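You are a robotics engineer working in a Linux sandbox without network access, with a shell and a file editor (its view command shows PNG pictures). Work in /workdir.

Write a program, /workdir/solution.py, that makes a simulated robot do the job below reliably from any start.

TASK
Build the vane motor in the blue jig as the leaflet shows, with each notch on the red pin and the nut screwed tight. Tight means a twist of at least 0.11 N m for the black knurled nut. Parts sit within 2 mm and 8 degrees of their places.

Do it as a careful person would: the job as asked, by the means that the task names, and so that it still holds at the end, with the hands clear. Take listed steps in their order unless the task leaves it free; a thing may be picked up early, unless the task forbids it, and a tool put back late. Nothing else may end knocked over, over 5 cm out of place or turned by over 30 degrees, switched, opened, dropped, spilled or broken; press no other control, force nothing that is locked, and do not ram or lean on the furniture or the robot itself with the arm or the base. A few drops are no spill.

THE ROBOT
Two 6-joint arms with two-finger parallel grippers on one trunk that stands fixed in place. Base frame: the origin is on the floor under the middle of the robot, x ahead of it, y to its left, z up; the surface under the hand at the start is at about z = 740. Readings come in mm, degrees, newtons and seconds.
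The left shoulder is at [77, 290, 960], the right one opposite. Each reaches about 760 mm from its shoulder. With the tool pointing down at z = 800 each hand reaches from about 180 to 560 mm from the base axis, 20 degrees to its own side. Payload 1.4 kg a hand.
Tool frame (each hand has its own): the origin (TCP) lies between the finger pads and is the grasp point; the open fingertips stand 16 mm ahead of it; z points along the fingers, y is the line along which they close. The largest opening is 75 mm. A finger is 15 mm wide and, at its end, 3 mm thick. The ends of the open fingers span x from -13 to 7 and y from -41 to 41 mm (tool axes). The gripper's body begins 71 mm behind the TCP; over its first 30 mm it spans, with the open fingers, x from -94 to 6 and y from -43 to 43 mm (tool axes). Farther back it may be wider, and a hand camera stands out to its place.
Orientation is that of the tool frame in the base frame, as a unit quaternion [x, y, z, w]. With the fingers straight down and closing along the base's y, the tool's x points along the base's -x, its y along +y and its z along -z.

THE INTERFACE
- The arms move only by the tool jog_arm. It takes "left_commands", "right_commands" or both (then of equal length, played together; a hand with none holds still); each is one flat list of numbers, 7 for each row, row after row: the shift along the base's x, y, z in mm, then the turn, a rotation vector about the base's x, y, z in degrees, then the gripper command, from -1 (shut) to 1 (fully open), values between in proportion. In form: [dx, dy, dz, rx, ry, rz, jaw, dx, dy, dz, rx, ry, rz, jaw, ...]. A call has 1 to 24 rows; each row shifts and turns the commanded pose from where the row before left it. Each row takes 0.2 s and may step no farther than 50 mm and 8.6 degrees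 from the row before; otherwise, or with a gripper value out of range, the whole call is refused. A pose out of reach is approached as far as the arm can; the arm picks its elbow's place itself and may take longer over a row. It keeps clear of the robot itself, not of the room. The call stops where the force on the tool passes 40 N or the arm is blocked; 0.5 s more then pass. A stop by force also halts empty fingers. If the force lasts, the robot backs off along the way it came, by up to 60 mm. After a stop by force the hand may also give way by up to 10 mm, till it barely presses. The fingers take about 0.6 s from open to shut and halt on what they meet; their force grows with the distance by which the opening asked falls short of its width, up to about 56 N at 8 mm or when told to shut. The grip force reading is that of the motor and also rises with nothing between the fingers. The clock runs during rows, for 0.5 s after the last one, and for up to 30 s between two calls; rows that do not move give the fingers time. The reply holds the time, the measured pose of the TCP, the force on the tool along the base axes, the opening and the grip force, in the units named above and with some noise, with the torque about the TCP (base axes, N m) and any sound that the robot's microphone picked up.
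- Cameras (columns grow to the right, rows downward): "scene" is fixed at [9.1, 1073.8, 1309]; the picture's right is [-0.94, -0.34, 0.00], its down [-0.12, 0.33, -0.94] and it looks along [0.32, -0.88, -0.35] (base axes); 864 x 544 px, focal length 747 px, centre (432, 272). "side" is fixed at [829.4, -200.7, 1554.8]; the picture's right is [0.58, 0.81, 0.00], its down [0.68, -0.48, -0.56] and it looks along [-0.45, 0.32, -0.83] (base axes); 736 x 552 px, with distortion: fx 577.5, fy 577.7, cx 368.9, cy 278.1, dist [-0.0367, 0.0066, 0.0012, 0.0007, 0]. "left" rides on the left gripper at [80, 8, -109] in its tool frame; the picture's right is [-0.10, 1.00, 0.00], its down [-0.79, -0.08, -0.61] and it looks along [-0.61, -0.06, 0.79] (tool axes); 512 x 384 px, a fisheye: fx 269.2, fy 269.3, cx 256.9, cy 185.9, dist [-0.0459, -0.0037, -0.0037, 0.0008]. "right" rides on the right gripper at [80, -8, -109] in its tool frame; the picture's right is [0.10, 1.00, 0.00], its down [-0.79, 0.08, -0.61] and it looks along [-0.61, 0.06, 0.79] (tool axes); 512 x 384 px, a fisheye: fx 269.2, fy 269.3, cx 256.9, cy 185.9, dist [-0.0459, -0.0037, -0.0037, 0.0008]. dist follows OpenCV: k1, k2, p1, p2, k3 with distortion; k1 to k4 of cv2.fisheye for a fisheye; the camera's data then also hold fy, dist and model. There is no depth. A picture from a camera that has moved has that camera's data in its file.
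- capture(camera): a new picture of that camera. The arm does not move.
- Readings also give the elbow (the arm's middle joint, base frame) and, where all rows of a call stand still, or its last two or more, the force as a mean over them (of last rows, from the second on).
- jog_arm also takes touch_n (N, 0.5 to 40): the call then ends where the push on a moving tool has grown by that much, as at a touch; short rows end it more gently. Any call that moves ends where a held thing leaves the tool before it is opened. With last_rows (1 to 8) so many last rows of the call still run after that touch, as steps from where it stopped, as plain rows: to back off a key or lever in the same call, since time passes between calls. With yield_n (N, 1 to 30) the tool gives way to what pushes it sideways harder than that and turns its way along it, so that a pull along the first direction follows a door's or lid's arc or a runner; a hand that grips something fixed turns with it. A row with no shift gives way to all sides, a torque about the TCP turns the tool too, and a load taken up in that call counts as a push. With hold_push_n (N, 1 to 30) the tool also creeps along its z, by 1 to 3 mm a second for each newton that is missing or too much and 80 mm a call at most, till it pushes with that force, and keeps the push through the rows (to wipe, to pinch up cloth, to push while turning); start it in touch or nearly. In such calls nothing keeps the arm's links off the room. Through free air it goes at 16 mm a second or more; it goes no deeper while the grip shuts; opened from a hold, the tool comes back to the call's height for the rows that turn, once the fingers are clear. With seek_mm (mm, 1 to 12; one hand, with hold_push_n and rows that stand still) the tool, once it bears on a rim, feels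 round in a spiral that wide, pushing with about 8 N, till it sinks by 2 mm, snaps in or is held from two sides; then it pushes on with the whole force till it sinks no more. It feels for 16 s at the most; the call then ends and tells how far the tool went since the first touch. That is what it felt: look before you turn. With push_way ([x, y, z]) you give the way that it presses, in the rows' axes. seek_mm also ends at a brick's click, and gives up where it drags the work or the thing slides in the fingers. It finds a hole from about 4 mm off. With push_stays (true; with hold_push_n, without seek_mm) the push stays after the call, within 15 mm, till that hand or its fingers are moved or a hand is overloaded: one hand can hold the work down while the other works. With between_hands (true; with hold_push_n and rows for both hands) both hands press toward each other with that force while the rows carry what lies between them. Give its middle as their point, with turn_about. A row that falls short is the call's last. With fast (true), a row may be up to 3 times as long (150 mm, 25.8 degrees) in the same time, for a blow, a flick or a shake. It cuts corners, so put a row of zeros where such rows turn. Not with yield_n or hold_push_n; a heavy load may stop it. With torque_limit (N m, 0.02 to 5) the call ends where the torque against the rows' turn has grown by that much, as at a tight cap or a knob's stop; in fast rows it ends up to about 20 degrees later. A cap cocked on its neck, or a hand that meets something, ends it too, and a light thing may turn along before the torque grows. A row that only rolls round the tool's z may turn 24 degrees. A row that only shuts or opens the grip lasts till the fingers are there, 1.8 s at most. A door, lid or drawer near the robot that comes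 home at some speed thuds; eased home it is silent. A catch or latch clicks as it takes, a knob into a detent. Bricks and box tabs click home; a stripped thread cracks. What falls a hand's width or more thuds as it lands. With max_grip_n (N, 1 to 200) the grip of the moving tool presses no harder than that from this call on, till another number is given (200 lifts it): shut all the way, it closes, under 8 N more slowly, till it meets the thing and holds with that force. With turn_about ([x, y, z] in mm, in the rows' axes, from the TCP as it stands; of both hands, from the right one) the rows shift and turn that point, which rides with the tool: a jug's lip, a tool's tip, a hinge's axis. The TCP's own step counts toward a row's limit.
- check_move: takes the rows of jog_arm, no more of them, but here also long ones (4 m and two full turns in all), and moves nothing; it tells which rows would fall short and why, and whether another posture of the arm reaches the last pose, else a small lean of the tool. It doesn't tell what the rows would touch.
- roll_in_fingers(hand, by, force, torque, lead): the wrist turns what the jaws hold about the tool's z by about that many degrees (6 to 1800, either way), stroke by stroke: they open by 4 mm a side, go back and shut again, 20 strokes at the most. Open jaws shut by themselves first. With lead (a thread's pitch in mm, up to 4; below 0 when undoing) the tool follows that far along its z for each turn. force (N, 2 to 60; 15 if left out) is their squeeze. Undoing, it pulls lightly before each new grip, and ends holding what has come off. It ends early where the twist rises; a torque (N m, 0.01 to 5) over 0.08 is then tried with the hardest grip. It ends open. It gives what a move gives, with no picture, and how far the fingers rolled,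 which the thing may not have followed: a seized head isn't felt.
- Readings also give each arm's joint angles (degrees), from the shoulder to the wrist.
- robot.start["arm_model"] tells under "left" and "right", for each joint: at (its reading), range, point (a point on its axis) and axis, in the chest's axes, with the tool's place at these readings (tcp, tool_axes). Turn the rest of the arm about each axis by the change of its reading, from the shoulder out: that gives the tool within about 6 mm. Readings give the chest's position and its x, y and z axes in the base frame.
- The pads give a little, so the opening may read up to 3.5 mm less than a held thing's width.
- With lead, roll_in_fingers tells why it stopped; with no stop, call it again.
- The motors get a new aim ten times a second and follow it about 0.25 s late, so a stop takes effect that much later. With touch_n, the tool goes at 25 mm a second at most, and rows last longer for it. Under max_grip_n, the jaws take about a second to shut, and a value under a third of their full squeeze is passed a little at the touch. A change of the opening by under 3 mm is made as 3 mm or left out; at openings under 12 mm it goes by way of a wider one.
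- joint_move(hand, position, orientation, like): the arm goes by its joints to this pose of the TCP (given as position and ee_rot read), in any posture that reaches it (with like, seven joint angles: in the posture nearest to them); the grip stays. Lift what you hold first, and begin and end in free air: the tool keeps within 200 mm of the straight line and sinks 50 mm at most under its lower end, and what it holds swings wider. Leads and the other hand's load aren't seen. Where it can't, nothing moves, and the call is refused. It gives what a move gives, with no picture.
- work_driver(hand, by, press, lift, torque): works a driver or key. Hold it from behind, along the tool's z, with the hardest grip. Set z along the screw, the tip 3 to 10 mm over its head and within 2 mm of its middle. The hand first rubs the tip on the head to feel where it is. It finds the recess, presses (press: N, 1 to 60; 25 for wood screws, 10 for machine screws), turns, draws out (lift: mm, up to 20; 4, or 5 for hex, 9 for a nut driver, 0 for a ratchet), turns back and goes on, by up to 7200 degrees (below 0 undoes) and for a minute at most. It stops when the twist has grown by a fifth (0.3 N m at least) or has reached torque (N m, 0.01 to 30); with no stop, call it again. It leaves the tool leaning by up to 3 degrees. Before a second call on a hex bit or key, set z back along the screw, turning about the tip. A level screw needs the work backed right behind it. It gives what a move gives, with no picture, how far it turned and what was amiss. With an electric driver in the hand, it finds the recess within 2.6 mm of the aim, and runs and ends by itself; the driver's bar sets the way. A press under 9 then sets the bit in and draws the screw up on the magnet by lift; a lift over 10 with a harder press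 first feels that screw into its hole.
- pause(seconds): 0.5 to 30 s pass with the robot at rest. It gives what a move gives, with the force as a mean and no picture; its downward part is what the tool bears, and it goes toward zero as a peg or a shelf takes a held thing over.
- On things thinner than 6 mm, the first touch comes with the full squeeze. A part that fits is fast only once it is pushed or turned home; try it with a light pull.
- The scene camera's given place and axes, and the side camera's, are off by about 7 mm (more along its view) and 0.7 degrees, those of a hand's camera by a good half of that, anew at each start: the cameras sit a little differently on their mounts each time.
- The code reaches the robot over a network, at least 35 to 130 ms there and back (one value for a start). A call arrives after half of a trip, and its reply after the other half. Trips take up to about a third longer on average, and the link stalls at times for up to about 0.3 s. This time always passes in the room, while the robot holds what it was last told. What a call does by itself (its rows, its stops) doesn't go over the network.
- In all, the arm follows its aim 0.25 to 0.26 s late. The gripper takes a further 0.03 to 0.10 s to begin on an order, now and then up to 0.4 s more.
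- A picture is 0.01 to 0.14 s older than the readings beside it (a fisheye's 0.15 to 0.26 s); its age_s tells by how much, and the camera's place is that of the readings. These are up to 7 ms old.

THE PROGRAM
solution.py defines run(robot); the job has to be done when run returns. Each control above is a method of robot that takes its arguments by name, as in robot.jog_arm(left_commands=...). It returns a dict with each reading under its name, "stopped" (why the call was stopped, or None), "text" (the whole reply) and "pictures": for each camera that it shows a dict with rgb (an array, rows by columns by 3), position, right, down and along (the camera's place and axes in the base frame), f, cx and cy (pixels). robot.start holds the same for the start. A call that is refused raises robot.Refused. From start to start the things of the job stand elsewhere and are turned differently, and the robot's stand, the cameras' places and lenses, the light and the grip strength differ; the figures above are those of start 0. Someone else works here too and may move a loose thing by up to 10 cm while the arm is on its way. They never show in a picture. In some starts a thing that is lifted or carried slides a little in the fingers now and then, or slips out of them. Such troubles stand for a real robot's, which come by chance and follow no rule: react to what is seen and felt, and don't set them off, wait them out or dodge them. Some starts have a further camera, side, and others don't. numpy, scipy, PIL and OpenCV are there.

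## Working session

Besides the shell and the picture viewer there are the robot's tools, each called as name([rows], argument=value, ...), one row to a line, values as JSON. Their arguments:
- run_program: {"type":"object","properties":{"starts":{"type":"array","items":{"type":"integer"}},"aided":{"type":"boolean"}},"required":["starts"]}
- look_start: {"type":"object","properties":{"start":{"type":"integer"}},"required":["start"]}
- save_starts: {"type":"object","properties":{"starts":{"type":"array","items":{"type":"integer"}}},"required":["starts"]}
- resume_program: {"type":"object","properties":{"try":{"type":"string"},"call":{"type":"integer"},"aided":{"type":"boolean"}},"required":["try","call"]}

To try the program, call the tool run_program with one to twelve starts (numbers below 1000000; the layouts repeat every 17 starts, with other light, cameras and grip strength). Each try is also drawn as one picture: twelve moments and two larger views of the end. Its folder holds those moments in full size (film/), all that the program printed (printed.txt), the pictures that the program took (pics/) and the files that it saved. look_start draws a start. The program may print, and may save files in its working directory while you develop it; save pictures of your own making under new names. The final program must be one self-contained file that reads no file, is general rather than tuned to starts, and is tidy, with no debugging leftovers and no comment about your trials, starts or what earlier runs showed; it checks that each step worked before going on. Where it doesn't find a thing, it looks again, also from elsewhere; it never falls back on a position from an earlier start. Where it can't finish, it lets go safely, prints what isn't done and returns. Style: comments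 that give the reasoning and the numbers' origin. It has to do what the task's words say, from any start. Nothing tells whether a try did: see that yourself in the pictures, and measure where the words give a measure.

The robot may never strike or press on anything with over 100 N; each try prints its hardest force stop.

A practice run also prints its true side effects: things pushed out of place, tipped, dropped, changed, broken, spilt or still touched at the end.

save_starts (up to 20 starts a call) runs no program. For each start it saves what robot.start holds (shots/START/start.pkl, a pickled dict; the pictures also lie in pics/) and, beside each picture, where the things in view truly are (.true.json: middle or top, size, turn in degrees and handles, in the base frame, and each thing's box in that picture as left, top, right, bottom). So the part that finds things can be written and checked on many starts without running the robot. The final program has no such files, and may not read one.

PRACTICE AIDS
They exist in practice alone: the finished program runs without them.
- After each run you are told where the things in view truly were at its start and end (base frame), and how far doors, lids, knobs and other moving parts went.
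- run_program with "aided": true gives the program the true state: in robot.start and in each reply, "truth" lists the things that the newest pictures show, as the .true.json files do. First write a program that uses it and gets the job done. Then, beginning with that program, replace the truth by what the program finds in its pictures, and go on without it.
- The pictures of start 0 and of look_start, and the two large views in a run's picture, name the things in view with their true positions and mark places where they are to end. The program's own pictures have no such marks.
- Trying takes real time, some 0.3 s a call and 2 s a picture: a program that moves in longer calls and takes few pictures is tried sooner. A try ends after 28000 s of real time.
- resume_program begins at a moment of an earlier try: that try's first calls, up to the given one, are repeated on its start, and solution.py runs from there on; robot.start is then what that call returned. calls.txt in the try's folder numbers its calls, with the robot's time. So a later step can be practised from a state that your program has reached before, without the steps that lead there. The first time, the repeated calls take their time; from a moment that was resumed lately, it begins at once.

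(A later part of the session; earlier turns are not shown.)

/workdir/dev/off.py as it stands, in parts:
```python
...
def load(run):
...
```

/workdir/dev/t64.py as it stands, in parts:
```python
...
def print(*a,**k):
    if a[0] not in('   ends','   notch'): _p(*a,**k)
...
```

```bash
cd /workdir && python3 - <<'EOF'
import pickle,numpy as np
np.set_printoptions(precision=2,suppress=True,linewidth=200)
st,log,notes=pickle.load(open('runs/032_start206/log.pkl','rb'))
for n in notes:
    if n[0]=='follow' and (n[1]>560 or n[1]%12==0) and 'right_commands' in log[n[1]-1][1]:
        print(n[1],'step',np.degrees(n[2])[1:4],'miss',np.degrees(n[3])[1:4],'bias',np.degrees(n[4])[1:4],'trail',np.degrees(n[5])[1:4],n[6],'elb',log[n[1]-1][2]['right_joint angles'][3])
EOF
```

```text
72 step [ 0.97  1.81 -2.91] miss [-0.1   0.64 -0.51] bias [-0.06  0.16 -0.2 ] trail [0.7  0.58 0.42] True elb 53.9
96 step [ 0.06  0.35 -0.41] miss [0.4  0.23 0.2 ] bias [-0.17 -0.17 -0.02] trail [0.82 0.56 0.46] True elb 56.7
144 step [ 0.13  0.26 -0.4 ] miss [ 0.52 -0.13  0.24] bias [-0.09 -0.26  0.14] trail [0.74 0.7  0.52] True elb 85.1
156 step [ 0.5   2.42 -3.29] miss [-0.2  -0.09  0.21] bias [-0.01 -0.34  0.22] trail [0.83 0.62 0.43] False elb 61.6
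168 step [ 1.73  1.27 -3.07] miss [ 0.02 -0.12 -0.01] bias [-0.   -0.42  0.19] trail [0.83 0.67 0.47] True elb 82.1
204 step [-0.19 -2.49  2.67] miss [-0.28 -0.64  0.71] bias [ 0.02 -0.58  0.32] trail [0.86 0.59 0.41] True elb 48.0
276 step [-0.46  1.97 -2.02] miss [ 0.36  0.51 -0.32] bias [-0.1  -0.48  0.35] trail [0.82 0.55 0.48] False elb 49.1
384 step [-0.23 -3.    3.24] miss [-0.12 -0.53  0.4 ] bias [-0.09 -0.04  0.03] trail [0.71 0.6  0.39] False elb 60.3
408 step [ 0.52  2.12 -2.64] miss [ 0.33 -0.39  0.21] bias [ 0.03 -0.12 -0.07] trail [0.79 0.52 0.4 ] True elb 56.7
432 step [ 0.92  0.82 -1.7 ] miss [0.22 0.15 0.04] bias [-0.05 -0.24 -0.02] trail [0.91 0.43 0.26] True elb 59.9
444 step [-0.26  2.09 -2.53] miss [ 0.82 -0.23 -0.29] bias [-0.05 -0.18  0.06] trail [0.91 0.48 0.28] False elb 63.4
456 step [ 1.17  0.81 -2.01] miss [-0.19  0.01 -0.11] bias [-0.18 -0.08 -0.14] trail [0.8  0.51 0.29] True elb 94.5
504 step [-0.62  1.19  0.76] miss [ 0.75 -1.1   0.26] bias [-0.11 -0.88  0.45] trail [0.84 0.45 0.37] True elb 47.9
528 step [-0.63  1.22  0.75] miss [-0.07  0.33 -0.37] bias [-0.11 -0.95  0.53] trail [0.84 0.59 0.32] True elb 46.2
552 step [-0.7   1.33  0.65] miss [ 0.37 -0.4  -0.03] bias [-0.11 -1.02  0.54] trail [0.84 0.52 0.32] False elb 43.6
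561 step [-0.7   1.33  0.65] miss [ 0.21 -0.47  0.19] bias [-0.11 -1.05  0.56] trail [0.84 0.49 0.34] False elb 43.6
564 step [-0.62  1.19  0.76] miss [ 0.86 -1.25  0.75] bias [-0.11 -1.16  0.67] trail [0.84 0.38 0.46] True elb 48.1
570 step [-0.73  1.38  0.69] miss [ 0.04 -0.11 -0.21] bias [-0.11 -1.16  0.67] trail [0.84 0.38 0.46] False elb 43.6
573 step [-0.62  1.18  0.77] miss [ 0.63 -0.73  0.35] bias [-0.11 -1.28  0.74] trail [0.84 0.3  0.53] True elb 47.9
579 step [ 0.53 -1.01 -0.57] miss [ 0.63 -1.06  0.88] bias [-0.11 -1.28  0.74] trail [0.84 0.3  0.53] False elb 45.9
581 step [-0.59  1.13  0.78] miss [ 0.26  0.1  -0.29] bias [-0.11 -1.26  0.69] trail [0.84 0.32 0.47] True elb 48.2
585 step [ 0.69 -3.    2.62] miss [ 0.71 -1.76  1.25] bias [-0.11 -1.37  0.8 ] trail [0.84 0.43 0.58] True elb 47.0
586 step [ 0.81  0.33 -0.93] miss [ 0.74 -1.    1.11] bias [-0.11 -1.37  0.91] trail [0.84 0.43 0.47] True elb 48.3
589 step [-0.69  1.3   0.66] miss [ 0.17 -0.22 -0.05] bias [-0.11 -1.37  0.91] trail [0.84 0.43 0.47] False elb 44.0
592 step [-0.61  1.17  0.77] miss [ 0.87 -1.19 -0.12] bias [-0.11 -1.49  0.89] trail [0.84 0.32 0.44] True elb 48.6
596 step [ 0.7  -3.07  1.94] miss [ 0.57 -0.27  0.15] bias [-0.11 -1.54  0.92] trail [0.84 0.37 0.47] True elb 45.8
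597 step [ 0.69  1.78 -2.02] miss [ 0.64 -0.4   0.75] bias [-0.11 -1.62  1.04] trail [0.84 0.3  0.36] True elb 48.0
598 step [ 0.52 -2.45  2.91] miss [ 0.48 -0.67  0.33] bias [-0.11 -1.73  1.1 ] trail [0.84 0.41 0.43] True elb 46.2
599 step [ 0.6   1.38 -1.84] miss [ 0.54 -0.2   0.36] bias [-0.11 -1.77  1.17] trail [0.84 0.37 0.35] True elb 47.8
600 step [ 0.42 -2.25  2.53] miss [ 0.48 -0.53  0.37] bias [-0.11 -1.88  1.25] trail [0.84 0.48 0.43] True elb 46.1
601 step [ 0.59  1.51 -1.8 ] miss [ 0.55 -0.19  0.29] bias [-0.11 -1.92  1.31] trail [0.84 0.44 0.37] True elb 47.8
604 step [ 0.7  -1.32 -0.76] miss [ 0.2   0.82 -0.71] bias [-0.11 -1.92  1.31] trail [0.84 0.44 0.37] False elb 43.2
606 step [-0.45  0.87  0.58] miss [ 0.52  0.02 -0.26] bias [-0.11 -1.91  1.25] trail [0.84 0.45 0.32] True elb 47.6
610 step [ 0.17 -1.62  1.62] miss [ 0.2  -1.2   0.83] bias [-0.11 -2.03  1.37] trail [0.84 0.56 0.43] True elb 47.2
611 step [ 0.33  0.82 -1.33] miss [ 0.28 -0.21  0.28] bias [-0.11 -2.07  1.42] trail [0.84 0.52 0.38] True elb 48.2
613 step [-0.67  1.28  0.68] miss [-3.96  8.47  2.35] bias [-0.11 -2.07  1.42] trail [0.84 0.52 0.38] False elb 36.0
616 step [-0.56  1.07  0.73] miss [-0.    1.73 -1.34] bias [-0.11 -1.96  1.31] trail [0.84 0.64 0.26] True elb 46.3
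622 step [ 0.14  4.64 -3.77] miss [-0.06  1.32 -0.99] bias [-0.11 -1.84  1.19] trail [0.84 0.75 0.38] True elb 46.1
623 step [-0.17 -0.74  1.18] miss [ 0.    2.08 -1.37] bias [-0.11 -1.84  1.08] trail [0.84 0.75 0.26] True elb 43.3
624 step [ 0.12  4.14 -3.54] miss [-0.01  1.09 -0.71] bias [-0.11 -1.73  0.96] trail [0.84 0.86 0.38] True elb 46.3
625 step [-0.12 -0.96  1.46] miss [ 0.15  1.27 -0.71] bias [-0.11 -1.73  0.85] trail [0.84 0.86 0.26] True elb 44.1
626 step [ 0.26  3.33 -2.88] miss [ 0.12  0.82 -0.67] bias [-0.11 -1.61  0.74] trail [0.84 0.98 0.38] True elb 46.6
628 step [ 0.8  -4.94  4.15] miss [ 0.52  1.08 -0.12] bias [-0.11 -1.61  0.74] trail [0.84 0.98 0.38] False elb 34.9
629 step [ 0.23  2.77 -2.13] miss [-0.22  0.39 -0.34] bias [-0.11 -1.54  0.67] trail [0.84 1.06 0.44] True elb 45.0
633 step [-0.57  3.47 -3.23] miss [ 0.02  0.68 -0.33] bias [-0.11 -1.42  0.6 ] trail [0.84 1.17 0.51] True elb 47.8
640 step [ 0.61 -4.58  3.97] miss [ 0.37  1.56 -0.39] bias [-0.11 -1.42  0.6 ] trail [0.84 1.17 0.51] False elb 36.3
641 step [ 0.23  2.62 -1.97] miss [-0.07  0.5  -0.21] bias [-0.11 -1.32  0.56] trail [0.84 1.2  0.55] True elb 45.5
645 step [ 0.57  1.77 -1.86] miss [-0.34  0.68 -0.56] bias [-0.11 -1.21  0.45] trail [0.84 1.2  0.66] True elb 46.6
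651 step [ 0.51 -0.98 -0.58] miss [-0.01  1.35 -1.86] bias [-0.11 -1.21  0.45] trail [0.84 1.2  0.66] False elb 43.5
654 step [-0.53  1.01  0.7 ] miss [-0.19  0.58 -1.15] bias [-0.11 -1.21  0.45] trail [0.84 1.2  0.66] True elb 47.8
660 step [-0.17  5.03 -3.79] miss [-0.02 -0.45  0.39] bias [-0.11 -1.3   0.53] trail [0.84 1.11 0.59] True elb 48.9
662 step [ 0.52 -0.99 -0.57] miss [ 1.63 -2.08 -3.62] bias [-0.11 -1.3   0.53] trail [0.84 1.11 0.59] False elb 47.0
665 step [-0.88  2.46 -1.25] miss [ 0.25 -0.27  0.4 ] bias [-0.11 -1.35  0.61] trail [0.84 1.06 0.51] True elb 48.7
670 step [-8.04  9.09 -1.28] miss [ 0.45  0.71 -0.36] bias [-0.02 -1.23  0.53] trail [0.75 1.17 0.58] True elb 116.3
```

```bash
cd /workdir && ls && wc -l src/*.py && cat src/c_arm.py
```

```text
build.py
crops.py
dev
lay.py
mont.py
old
pics
runs
shots
solution.py
src
src_bak10
src_bak11
src_bak12
src_bak13
src_bak6
src_bak7
src_bak8
src_bak9
start0
   364 src/a_geometry.py
   208 src/b_vision.py
   329 src/c_arm.py
   176 src/d_bench.py
   139 src/e_plan.py
   311 src/f_survey.py
   533 src/g_job.py
  2060 total
# ---------------------------------------------------------------- the arms

JOINTS = [0, 1, 3, 4, 5, 6]  # of the seven that the robot lists, one is fixed
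SHOULDER, ELBOW, WRIST = 1, 2, [3, 4, 5]
# How far friction lets each joint trail its aim, measured by small steps; each arm refines it.
TRAIL = np.radians([0.25, 0.75, 0.6, 0.45, 0.5, 0.35])
# A pulse of one row moves a wrist joint once it passes the trail, then by 1 / 2.3 of the rest.
PULSE_GAIN = 2.3
STIFFNESS = np.array([80, 80, 80, 40, 10, 10]) * 1000.0  # N mm per radian, from the force readings
SAFE = TABLE + 100  # the tallest thing, the finished motor, stands 88 mm high
# The robot lets no corner of the open fingers, the gripper or the camera come
# nearer than x = 163 under z = 860, where its own beam is, nor within 70 mm of the
# axis of the arm's own shoulder (found with check_move).
BEAM_X, BEAM_Z, MAST = 163 + 4, 860 + 8, 70 + 25
HAND = np.array([[x, side * y, z, 1] for side in (1, -1) for x, y, z in (
    (7, 44, 16), (-6, 44, 16), (7, 56, -35), (-60, 56, -35), (10, 65, -50), (-98, 65, -50),
    (104, 18, -118), (95, 18, -97))]).T
# An arm's unknown errors, in this order, and how large each tends to be.
OFFSET, SAG, BASE, EYE = slice(0, 6), slice(6, 12), slice(12, 15), slice(15, 21)
ERROR_SIZES = np.r_[np.radians([2.5] * 6), np.radians([0.01, 0.3, 0.3, 0.6, 0.6, 0.01]) / 100,
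                    [8, 5, 5], spread(4, 0.4)]


class Kinematics:
    """Where one arm's tool is for given joint readings, as the motors have it and in truth."""

    def __init__(self, start, hand):
        self.hand, self.side = hand, 1 if hand == 'left' else -1
        model, camera = start['arm_model'][hand], start['pictures'][hand]
        chest = pose(start['chest position'], squared(start['chest axes']))
        self.zero = np.radians(model['at'])[JOINTS]
        self.limits = np.radians(model['range'])[JOINTS].T
        self.pivots = carry(chest, model['point'])[JOINTS]
        axes = np.array(model['axis'])[JOINTS] @ chest[:3, :3].T
        self.axes = axes / np.linalg.norm(axes, axis=1)[:, None]
        self.home = chest @ pose(model['tcp'], squared(model['tool_axes']))
        self.mount = inverse(self.home) @ pose(
            camera['position'], squared([camera['right'], camera['down'], camera['along']]))
        self.errors = np.zeros(len(ERROR_SIZES))
        self.bend = 29  # the least for the elbow: a straighter arm creeps, and reads forces that are not there

    def chain(self, joints):
        """The tool's pose by the model, and its twist for a unit turn of each joint."""
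        turns, pivots = rotation(self.axes * (joints - self.zero)[..., None]), self.pivots[..., None]
        links = pose((pivots - turns @ pivots)[..., 0], turns)
        frames = np.stack(list(itertools.accumulate(np.moveaxis(links, -3, 0), np.matmul)), -3)
        tool = frames[..., -1, :, :] @ self.home
        axes = frames[..., :3, :3] @ self.axes[..., None]
        arms = (frames[..., :3, :3] @ pivots)[..., 0] + frames[..., :3, 3] - tool[..., None, :3, 3]
        return tool, np.concatenate([skew(arms) @ axes, axes], -2)[..., 0].swapaxes(-1, -2)

    def solve(self, frame, joints):
        """Joint angles for a pose, starting from the given ones, and whether they reach it."""
        weight = np.array([1, 1, 1, 200, 200, 200])
        for _ in range(16):
            tool, slopes = self.chain(joints)
            error, slopes = (gap(tool, frame) * weight)[..., None], slopes.swapaxes(-1, -2) * weight
            size = np.linalg.norm(error, axis=-2, keepdims=True)
            if size.max() < 0.02:
                break
            normal = slopes @ slopes.swapaxes(-1, -2) + np.eye(6) * np.minimum(100, 5 * size)
            step = np.linalg.solve(normal, slopes @ error)[..., 0]
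            step *= 0.6 / np.maximum(0.6, np.abs(step).max(-1, keepdims=True))
            joints = np.clip(joints + step, *self.limits)
        return joints, size[..., 0, 0] < 0.02

    def levers(self, joints):
        """The lever of the hand's weight about each joint; the weight sits 100 mm behind the TCP."""
        tool, slopes = self.chain(joints)
        return -(slopes[..., :3, :] + 100 * skew(tool[..., :3, 2]) @ slopes[..., 3:, :])[..., 2, :]

    def true_joints(self, joints):
        joints = joints + self.errors[OFFSET]
        return joints + self.errors[SAG] * self.levers(joints)

    def truly(self, joints):
        return pose(self.errors[BASE]) @ self.chain(self.true_joints(joints))[0]

    def eye(self):
        """The camera in the tool frame."""
        return moved(self.mount, self.errors[EYE])

    def joints_for(self, frames):
        """The readings at which the tool is truly at these poses, and the degrees left to any limit.

        Those are -inf where a pose is out of reach.
        """
        way = frames[..., :2, 3] - self.pivots[0, :2]
        azimuth = np.degrees(np.arctan2(way[..., 1], way[..., 0]))
        roll = wrapped(heading(frames) - azimuth)
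        guess = np.stack(np.broadcast_arrays(-self.side * azimuth, 40, 75, 60, 90, self.side * roll), -1)
        joints, reached = self.solve(pose(-self.errors[BASE]) @ frames, np.radians(guess))
        joints = joints - self.errors[SAG] * self.levers(joints) - self.errors[OFFSET]
        low = np.maximum(self.limits[0], np.radians([-180, -180, self.bend, -180, 0, -180]))
        room = np.degrees(np.minimum(joints - low, self.limits[1] - joints).min(-1))
        x, y, z, _ = np.moveaxis(self.chain(joints)[0] @ HAND, -2, 0)
        clear = (((x > BEAM_X) | (z > BEAM_Z)) & (np.hypot(x - self.pivots[0, 0], y - self.pivots[0, 1]) > MAST)).all(-1)
        return joints, np.where(reached & clear, room, -np.inf)

    def hidden(self, frames, thing):
        """The share of a thing's top that the beam's edge (x = 157, z = 850 in pictures) hides from the camera."""
        x, _, z = np.moveaxis((frames @ self.mount)[..., :3, 3], -1, 0)
        middle, radius = carry(thing.frame, UP * thing.shape.high[2]), thing.shape.radius + 5
        return ramp(157 + (157 - x) * (850 - middle[2]) / np.maximum(z - 850, 1), middle[0] - radius, middle[0] + radius)

    def reaching(self, frame):
        """The readings for a pose; if it is too far the wrist leans in, if too near the hand moves out."""
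        joints, room = self.joints_for(frame)
        if room > 1:
            return joints
        way = np.r_[frame[:2, 3] - self.pivots[0, :2], 0]
        axis = np.cross(way, UP) / np.linalg.norm(way)
        changes = [change for size in np.r_[0.5:6:0.5, 6:45:3] for change in (
            np.r_[0, 0, 0, np.radians(size) * axis], [2 * size, 0, 0, 0, 0, 0],
            np.r_[0, 0, 0, np.radians(size) * UP], np.r_[0, 0, 0, np.radians(-size) * UP])]
        joints, room = self.joints_for(moved(frame, np.array(changes)))
        if room.max() <= 1:
            raise Trouble(f'the {self.hand} arm cannot reach {frame[:3, 3].round()}')
        return joints[np.argmax(room > 1)]

    def straight(self, start, goal):
        """Joint waypoints, 20 mm apart, of the straight way between two poses."""
        twist = gap(start, goal)
        count = int(np.linalg.norm(twist[:3]) / 20) + 1
        return [self.reaching(moved(start, twist * (k + 1) / count)) for k in range(count)]


class Arm(Kinematics):
    """Moves one arm. Every move is laid out in joint angles, because friction acts joint by joint."""

    def __init__(self, robot, hand):
        super().__init__(robot.start, hand)
        self.robot, self.rows = robot, []
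        self.aim, self.jaw, self.load = self.zero.copy(), 1.0, 0.0
        self.bias, self.trail = np.zeros(6), TRAIL.copy()  # bias: against unmodelled weight
        self.breakaway = TRAIL[WRIST]
        self.adrift = False  # after a stop, until the robot's command is known again
        self.note(robot.start)

    def note(self, reply):
        """Keeps the readings of a reply: the angles, good to 0.06 degrees, refined by the pose."""
        self.reply = reply
        listed = np.radians(reply[self.hand + '_joint angles'])[JOINTS]
        read = pose(reply[self.hand + '_position'], Rotation.from_quat(reply[self.hand + '_ee_rot']).as_matrix())
        tool, slopes = self.chain(listed)
        weight = np.radians(0.06) / spread(0.15, 0.06)
        error, slopes = gap(tool, read) * weight, slopes * weight[:, None]
        self.joints = listed + np.linalg.solve(slopes.T @ slopes + np.eye(6), slopes.T @ error)
        self.opening = reply[self.hand + '_grip_width']

    def tool(self):
        return self.truly(self.joints)

    def slopes_at(self, point):
        """The twist of a point of the tool for a unit turn of each joint."""
        tool, slopes = self.chain(self.true_joints(self.joints))
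        return lever(tool[:3, :3] @ point) @ slopes

    def resting(self, joints):
        """The aims that hold the joints there, midway in their friction, with the load in the hand."""
        return joints + self.bias + self.load * self.chain(joints)[1][..., 2, :] / STIFFNESS

    def queue(self, aims):
        """Adds rows that take the command through these joint aims; a step over the limits is split."""
        for aim in np.clip(aims, *self.limits):
            whole = gap(self.chain(self.aim)[0], self.chain(aim)[0])
            count = int(max(np.linalg.norm(whole[:3]) / 48, np.degrees(np.linalg.norm(whole[3:])) / 8.3)) + 1
            frames = self.chain(np.linspace(self.aim, aim, count + 1))[0]
            self.rows += [[*step[:3], *np.degrees(step[3:]), self.jaw]
                          for step in gap(frames[:-1], frames[1:]).round(9)]
            self.aim = aim

    def order(self, control, **arguments):
        """Calls one of the robot's controls; returns why it fell short, if it did."""
        try:
            self.note(control(**arguments))
            why = self.reply['stopped'] or 'out of reach' * ('out of reach' in self.reply['text'])
        except self.robot.Refused as refusal:
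            why = str(refusal)
        if why:
            if 'torque' not in why: print('!! STOP call', LOG.base + len(LOG.log), why[:70], [line[:150] for line in self.reply['text'].split('\n') if 'out of reach' in line])  # DEBUG
            self.aim, self.adrift = self.joints.copy(), True
        return why

    def play(self, **options):
        """Sends the queued rows. A stop is trouble, except that under a torque limit it is returned."""
        rows, self.rows, why = self.rows, [], ''
        while rows and not why:
            commands = {self.hand + '_commands': np.ravel(rows[:24]).tolist()}
            rows, why = rows[24:], self.order(self.robot.jog_arm, **commands, **options)
        if why and 'torque_limit' in options:
            return why
        if self.adrift:
            self.regain()
        if why:
            raise (Lost if 'left the tool' in why else Trouble)(f'the {self.hand} arm fell short: {why}')
        return ''

    def regain(self):
        """After a stop the robot's command is unknown; a joint move to the present pose sets it anew."""
        self.aim, self.adrift = self.joints.copy(), False
        self.order(self.robot.joint_move, hand=self.hand, position=self.reply[self.hand + '_position'],
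                   orientation=self.reply[self.hand + '_ee_rot'], like=self.reply[self.hand + '_joint angles'])

    def glide(self, path, speed):
        """Queues a ride through joint aims at up to speed (mm/s; 4 mm count as a degree of the tool).

        It always ends at 30 mm/s, so that the joints always trail alike when they stop.
        """
        path = np.array([self.aim, *path])
        twists = (self.chain((path[1:] + path[:-1]) / 2)[1] @ np.diff(path, axis=0)[..., None])[..., 0]
        lengths = np.maximum(np.linalg.norm(twists[:, :3], axis=1), 4 * np.degrees(np.linalg.norm(twists[:, 3:], axis=1)))
        marks = np.r_[0, np.cumsum(lengths + 1e-3)]
        for count in itertools.count(1):
            row = np.arange(count)
            pace = np.minimum(np.minimum(12 + 10 * row, 6 + 7 * row[::-1]), 0.2 * speed)
            if pace.sum() >= marks[-1]:
                break
        at = np.cumsum(pace) / pace.sum() * marks[-1]
        self.queue(np.stack([np.interp(at, marks, column) for column in path.T], 1))

    def follow(self, path, speed=160, free=True, **options):
        """Goes through joint waypoints, each aim leading by what its joint trails.

        free: nothing is touched, so a joint that was running at the end shows by its miss
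        how far off its lead is.
        """
        path = np.array([self.joints, *path])
        steps = np.diff(path, axis=0)
        lead = self.trail * np.tanh(3 * steps / self.trail)
        self.queue([self.resting(path[0]) + lead[0]])
        self.glide(self.resting(path[1:]) + lead, speed)
        self.queue([self.aim] * 2)
        stop = self.play(**options)
        if free and np.linalg.norm(gap(self.truly(path[-1]), self.tool())[:3]) > 12:  # far more than friction explains
            print('!! adrift', LOG.base + len(LOG.log), report(gap(self.truly(path[-1]), self.tool())), np.degrees(self.joints).round())  # DEBUG
            return self.regain()
        miss = np.clip(path[-1] - self.joints, -0.01, 0.01) * (free & (np.abs(steps[-1]) > 1.2 * self.trail))
        self.bias += 0.2 * miss
        self.trail = np.clip(self.trail + 0.2 * miss * np.sign(steps[-1]), 0.5 * TRAIL, 2 * TRAIL)
        LOG.notes.append(('follow', len(LOG.log), steps[-1], path[-1] - self.joints, self.bias.copy(), self.trail.copy(), free, self.load))  # DEBUG
        return stop

    def line(self, goal, speed=80, free=True):
        """Moves the tool straight to a pose."""
        self.follow(self.straight(self.tool(), goal), speed, free)

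    def drop_in(self, goal):
        """Comes down onto a pose anew from 10 mm above: a short, direct move would end in a jump."""
        for rise in (10, 0):
            self.follow([self.reaching(raised(goal, rise))], 60)

    def touch_down(self, goal):
        """Goes down to a pose and beyond, and tells whether something stopped the tool.

        A free move ends at most 4 mm high. The last aim, 14 mm beyond, presses with 6 N.
        """
        for depth in (8, 14):
            self.line(raised(goal, -depth), 30, False)
            if self.tool()[2, 3] > goal[2, 3] - depth + 4.5:
                return True
        return False

    def travel(self, goal, hang=0.0):
        """Goes up to the safe height, across by the joints and down. hang: of a load, under the tips."""
        level = SAFE + 18 + hang
        start = self.tool()
        if apart(start, goal) < 20 and np.linalg.norm(gap(start, goal)[3:]) < 0.15:
            return self.line(goal, 120)
        over = raised(goal, max(0, level - goal[2, 3]))
        path = self.straight(start, raised(start, max(0, level - start[2, 3])))
        for joints in np.linspace(path[-1], self.reaching(over), 9)[1:]:
            between = self.truly(joints)
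            path.append(self.reaching(raised(between, max(0, level - between[2, 3]))))
        self.follow(path + self.straight(over, goal) * int(over[2, 3] > goal[2, 3]))

    def peck(self, goal, point, depth, lift):
        """Brings a point of the tool down onto its goal, aiming depth (mm) beyond it.

        Friction makes a slow push end in a jump of millimetres, but a short pulse moves a
        wrist joint by tenths. So the wrist aims the point (after a lift, if it rests on something)
        and then the shoulder alone comes down. Each millimetre of depth presses with 0.4 N.
        """
        slopes, used = self.slopes_at(point), [SHOULDER, *WRIST]
        error = gap(self.tool() @ pose(point), goal @ pose(point))
        step, start = np.zeros(6), self.joints
        step[used] = np.linalg.solve(slopes[[0, 1, 2, 5]][:, used], error[[0, 1, 2, 5]])
        taps = np.clip(step[WRIST], -0.025, 0.025)
        down = np.eye(6)[SHOULDER] * -np.sign(slopes[2, SHOULDER])
        high = self.resting(start) - lift * down * (self.trail + np.radians(0.8))
        self.queue([high] * (2 if lift else 1))
        high[WRIST] += taps
        pulse = high.copy()
        pulse[WRIST] += self.breakaway * np.tanh(taps / 0.0007) + (PULSE_GAIN - 1) * taps
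        low = high.copy()
        low[SHOULDER] = (self.resting(start) + step + down * (self.trail + depth / abs(slopes[2, SHOULDER])))[SHOULDER]
        self.queue([pulse, high, (high + low) / 2, low, low, low])
        self.play()
        # What a tap fell short by shows how much of the pulse went into breaking away.
        short = (taps - (self.joints - start)[WRIST]) * np.sign(taps) * (np.abs(taps) > 0.001)
        self.breakaway = np.clip(self.breakaway + np.clip(0.7 * short, -0.003, 0.003), 0.002, 0.03)
        LOG.notes.append(('peck', len(LOG.log), step, self.joints - start, self.breakaway.copy()))  # DEBUG

    def set_jaw(self, opening):
        """Sets the opening for the next rows; the 75 mm span the command's range in proportion."""
        self.jaw = opening / 37.5 - 1

    def grip(self, opening):
        """Queues taking the strain off the joints, so that nothing jumps, and then moving the fingers."""
        self.queue([self.resting(self.joints)])
        self.set_jaw(opening)
        self.queue([self.aim] * 2)

    def capture(self):
        return Picture(self, self.robot.capture(camera=self.hand)['pictures'][self.hand])

    def look(self):
        """A picture taken at rest. A stretched arm creeps on for a while, and its pictures lag by degrees."""
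        picture = self.capture()
        for _ in range(4 if np.degrees(self.joints[ELBOW]) < 50 else 0):
            if self.order(self.robot.pause, seconds=0.5):
                self.regain()
            earlier, picture = picture, self.capture()
            if (drift := picture.drift(earlier)) > 0.3: print('   drift', round(drift, 1), round(np.degrees(self.joints[ELBOW])))  # DEBUG
            if picture.drift(earlier) < 0.5:
                break
        return picture
```

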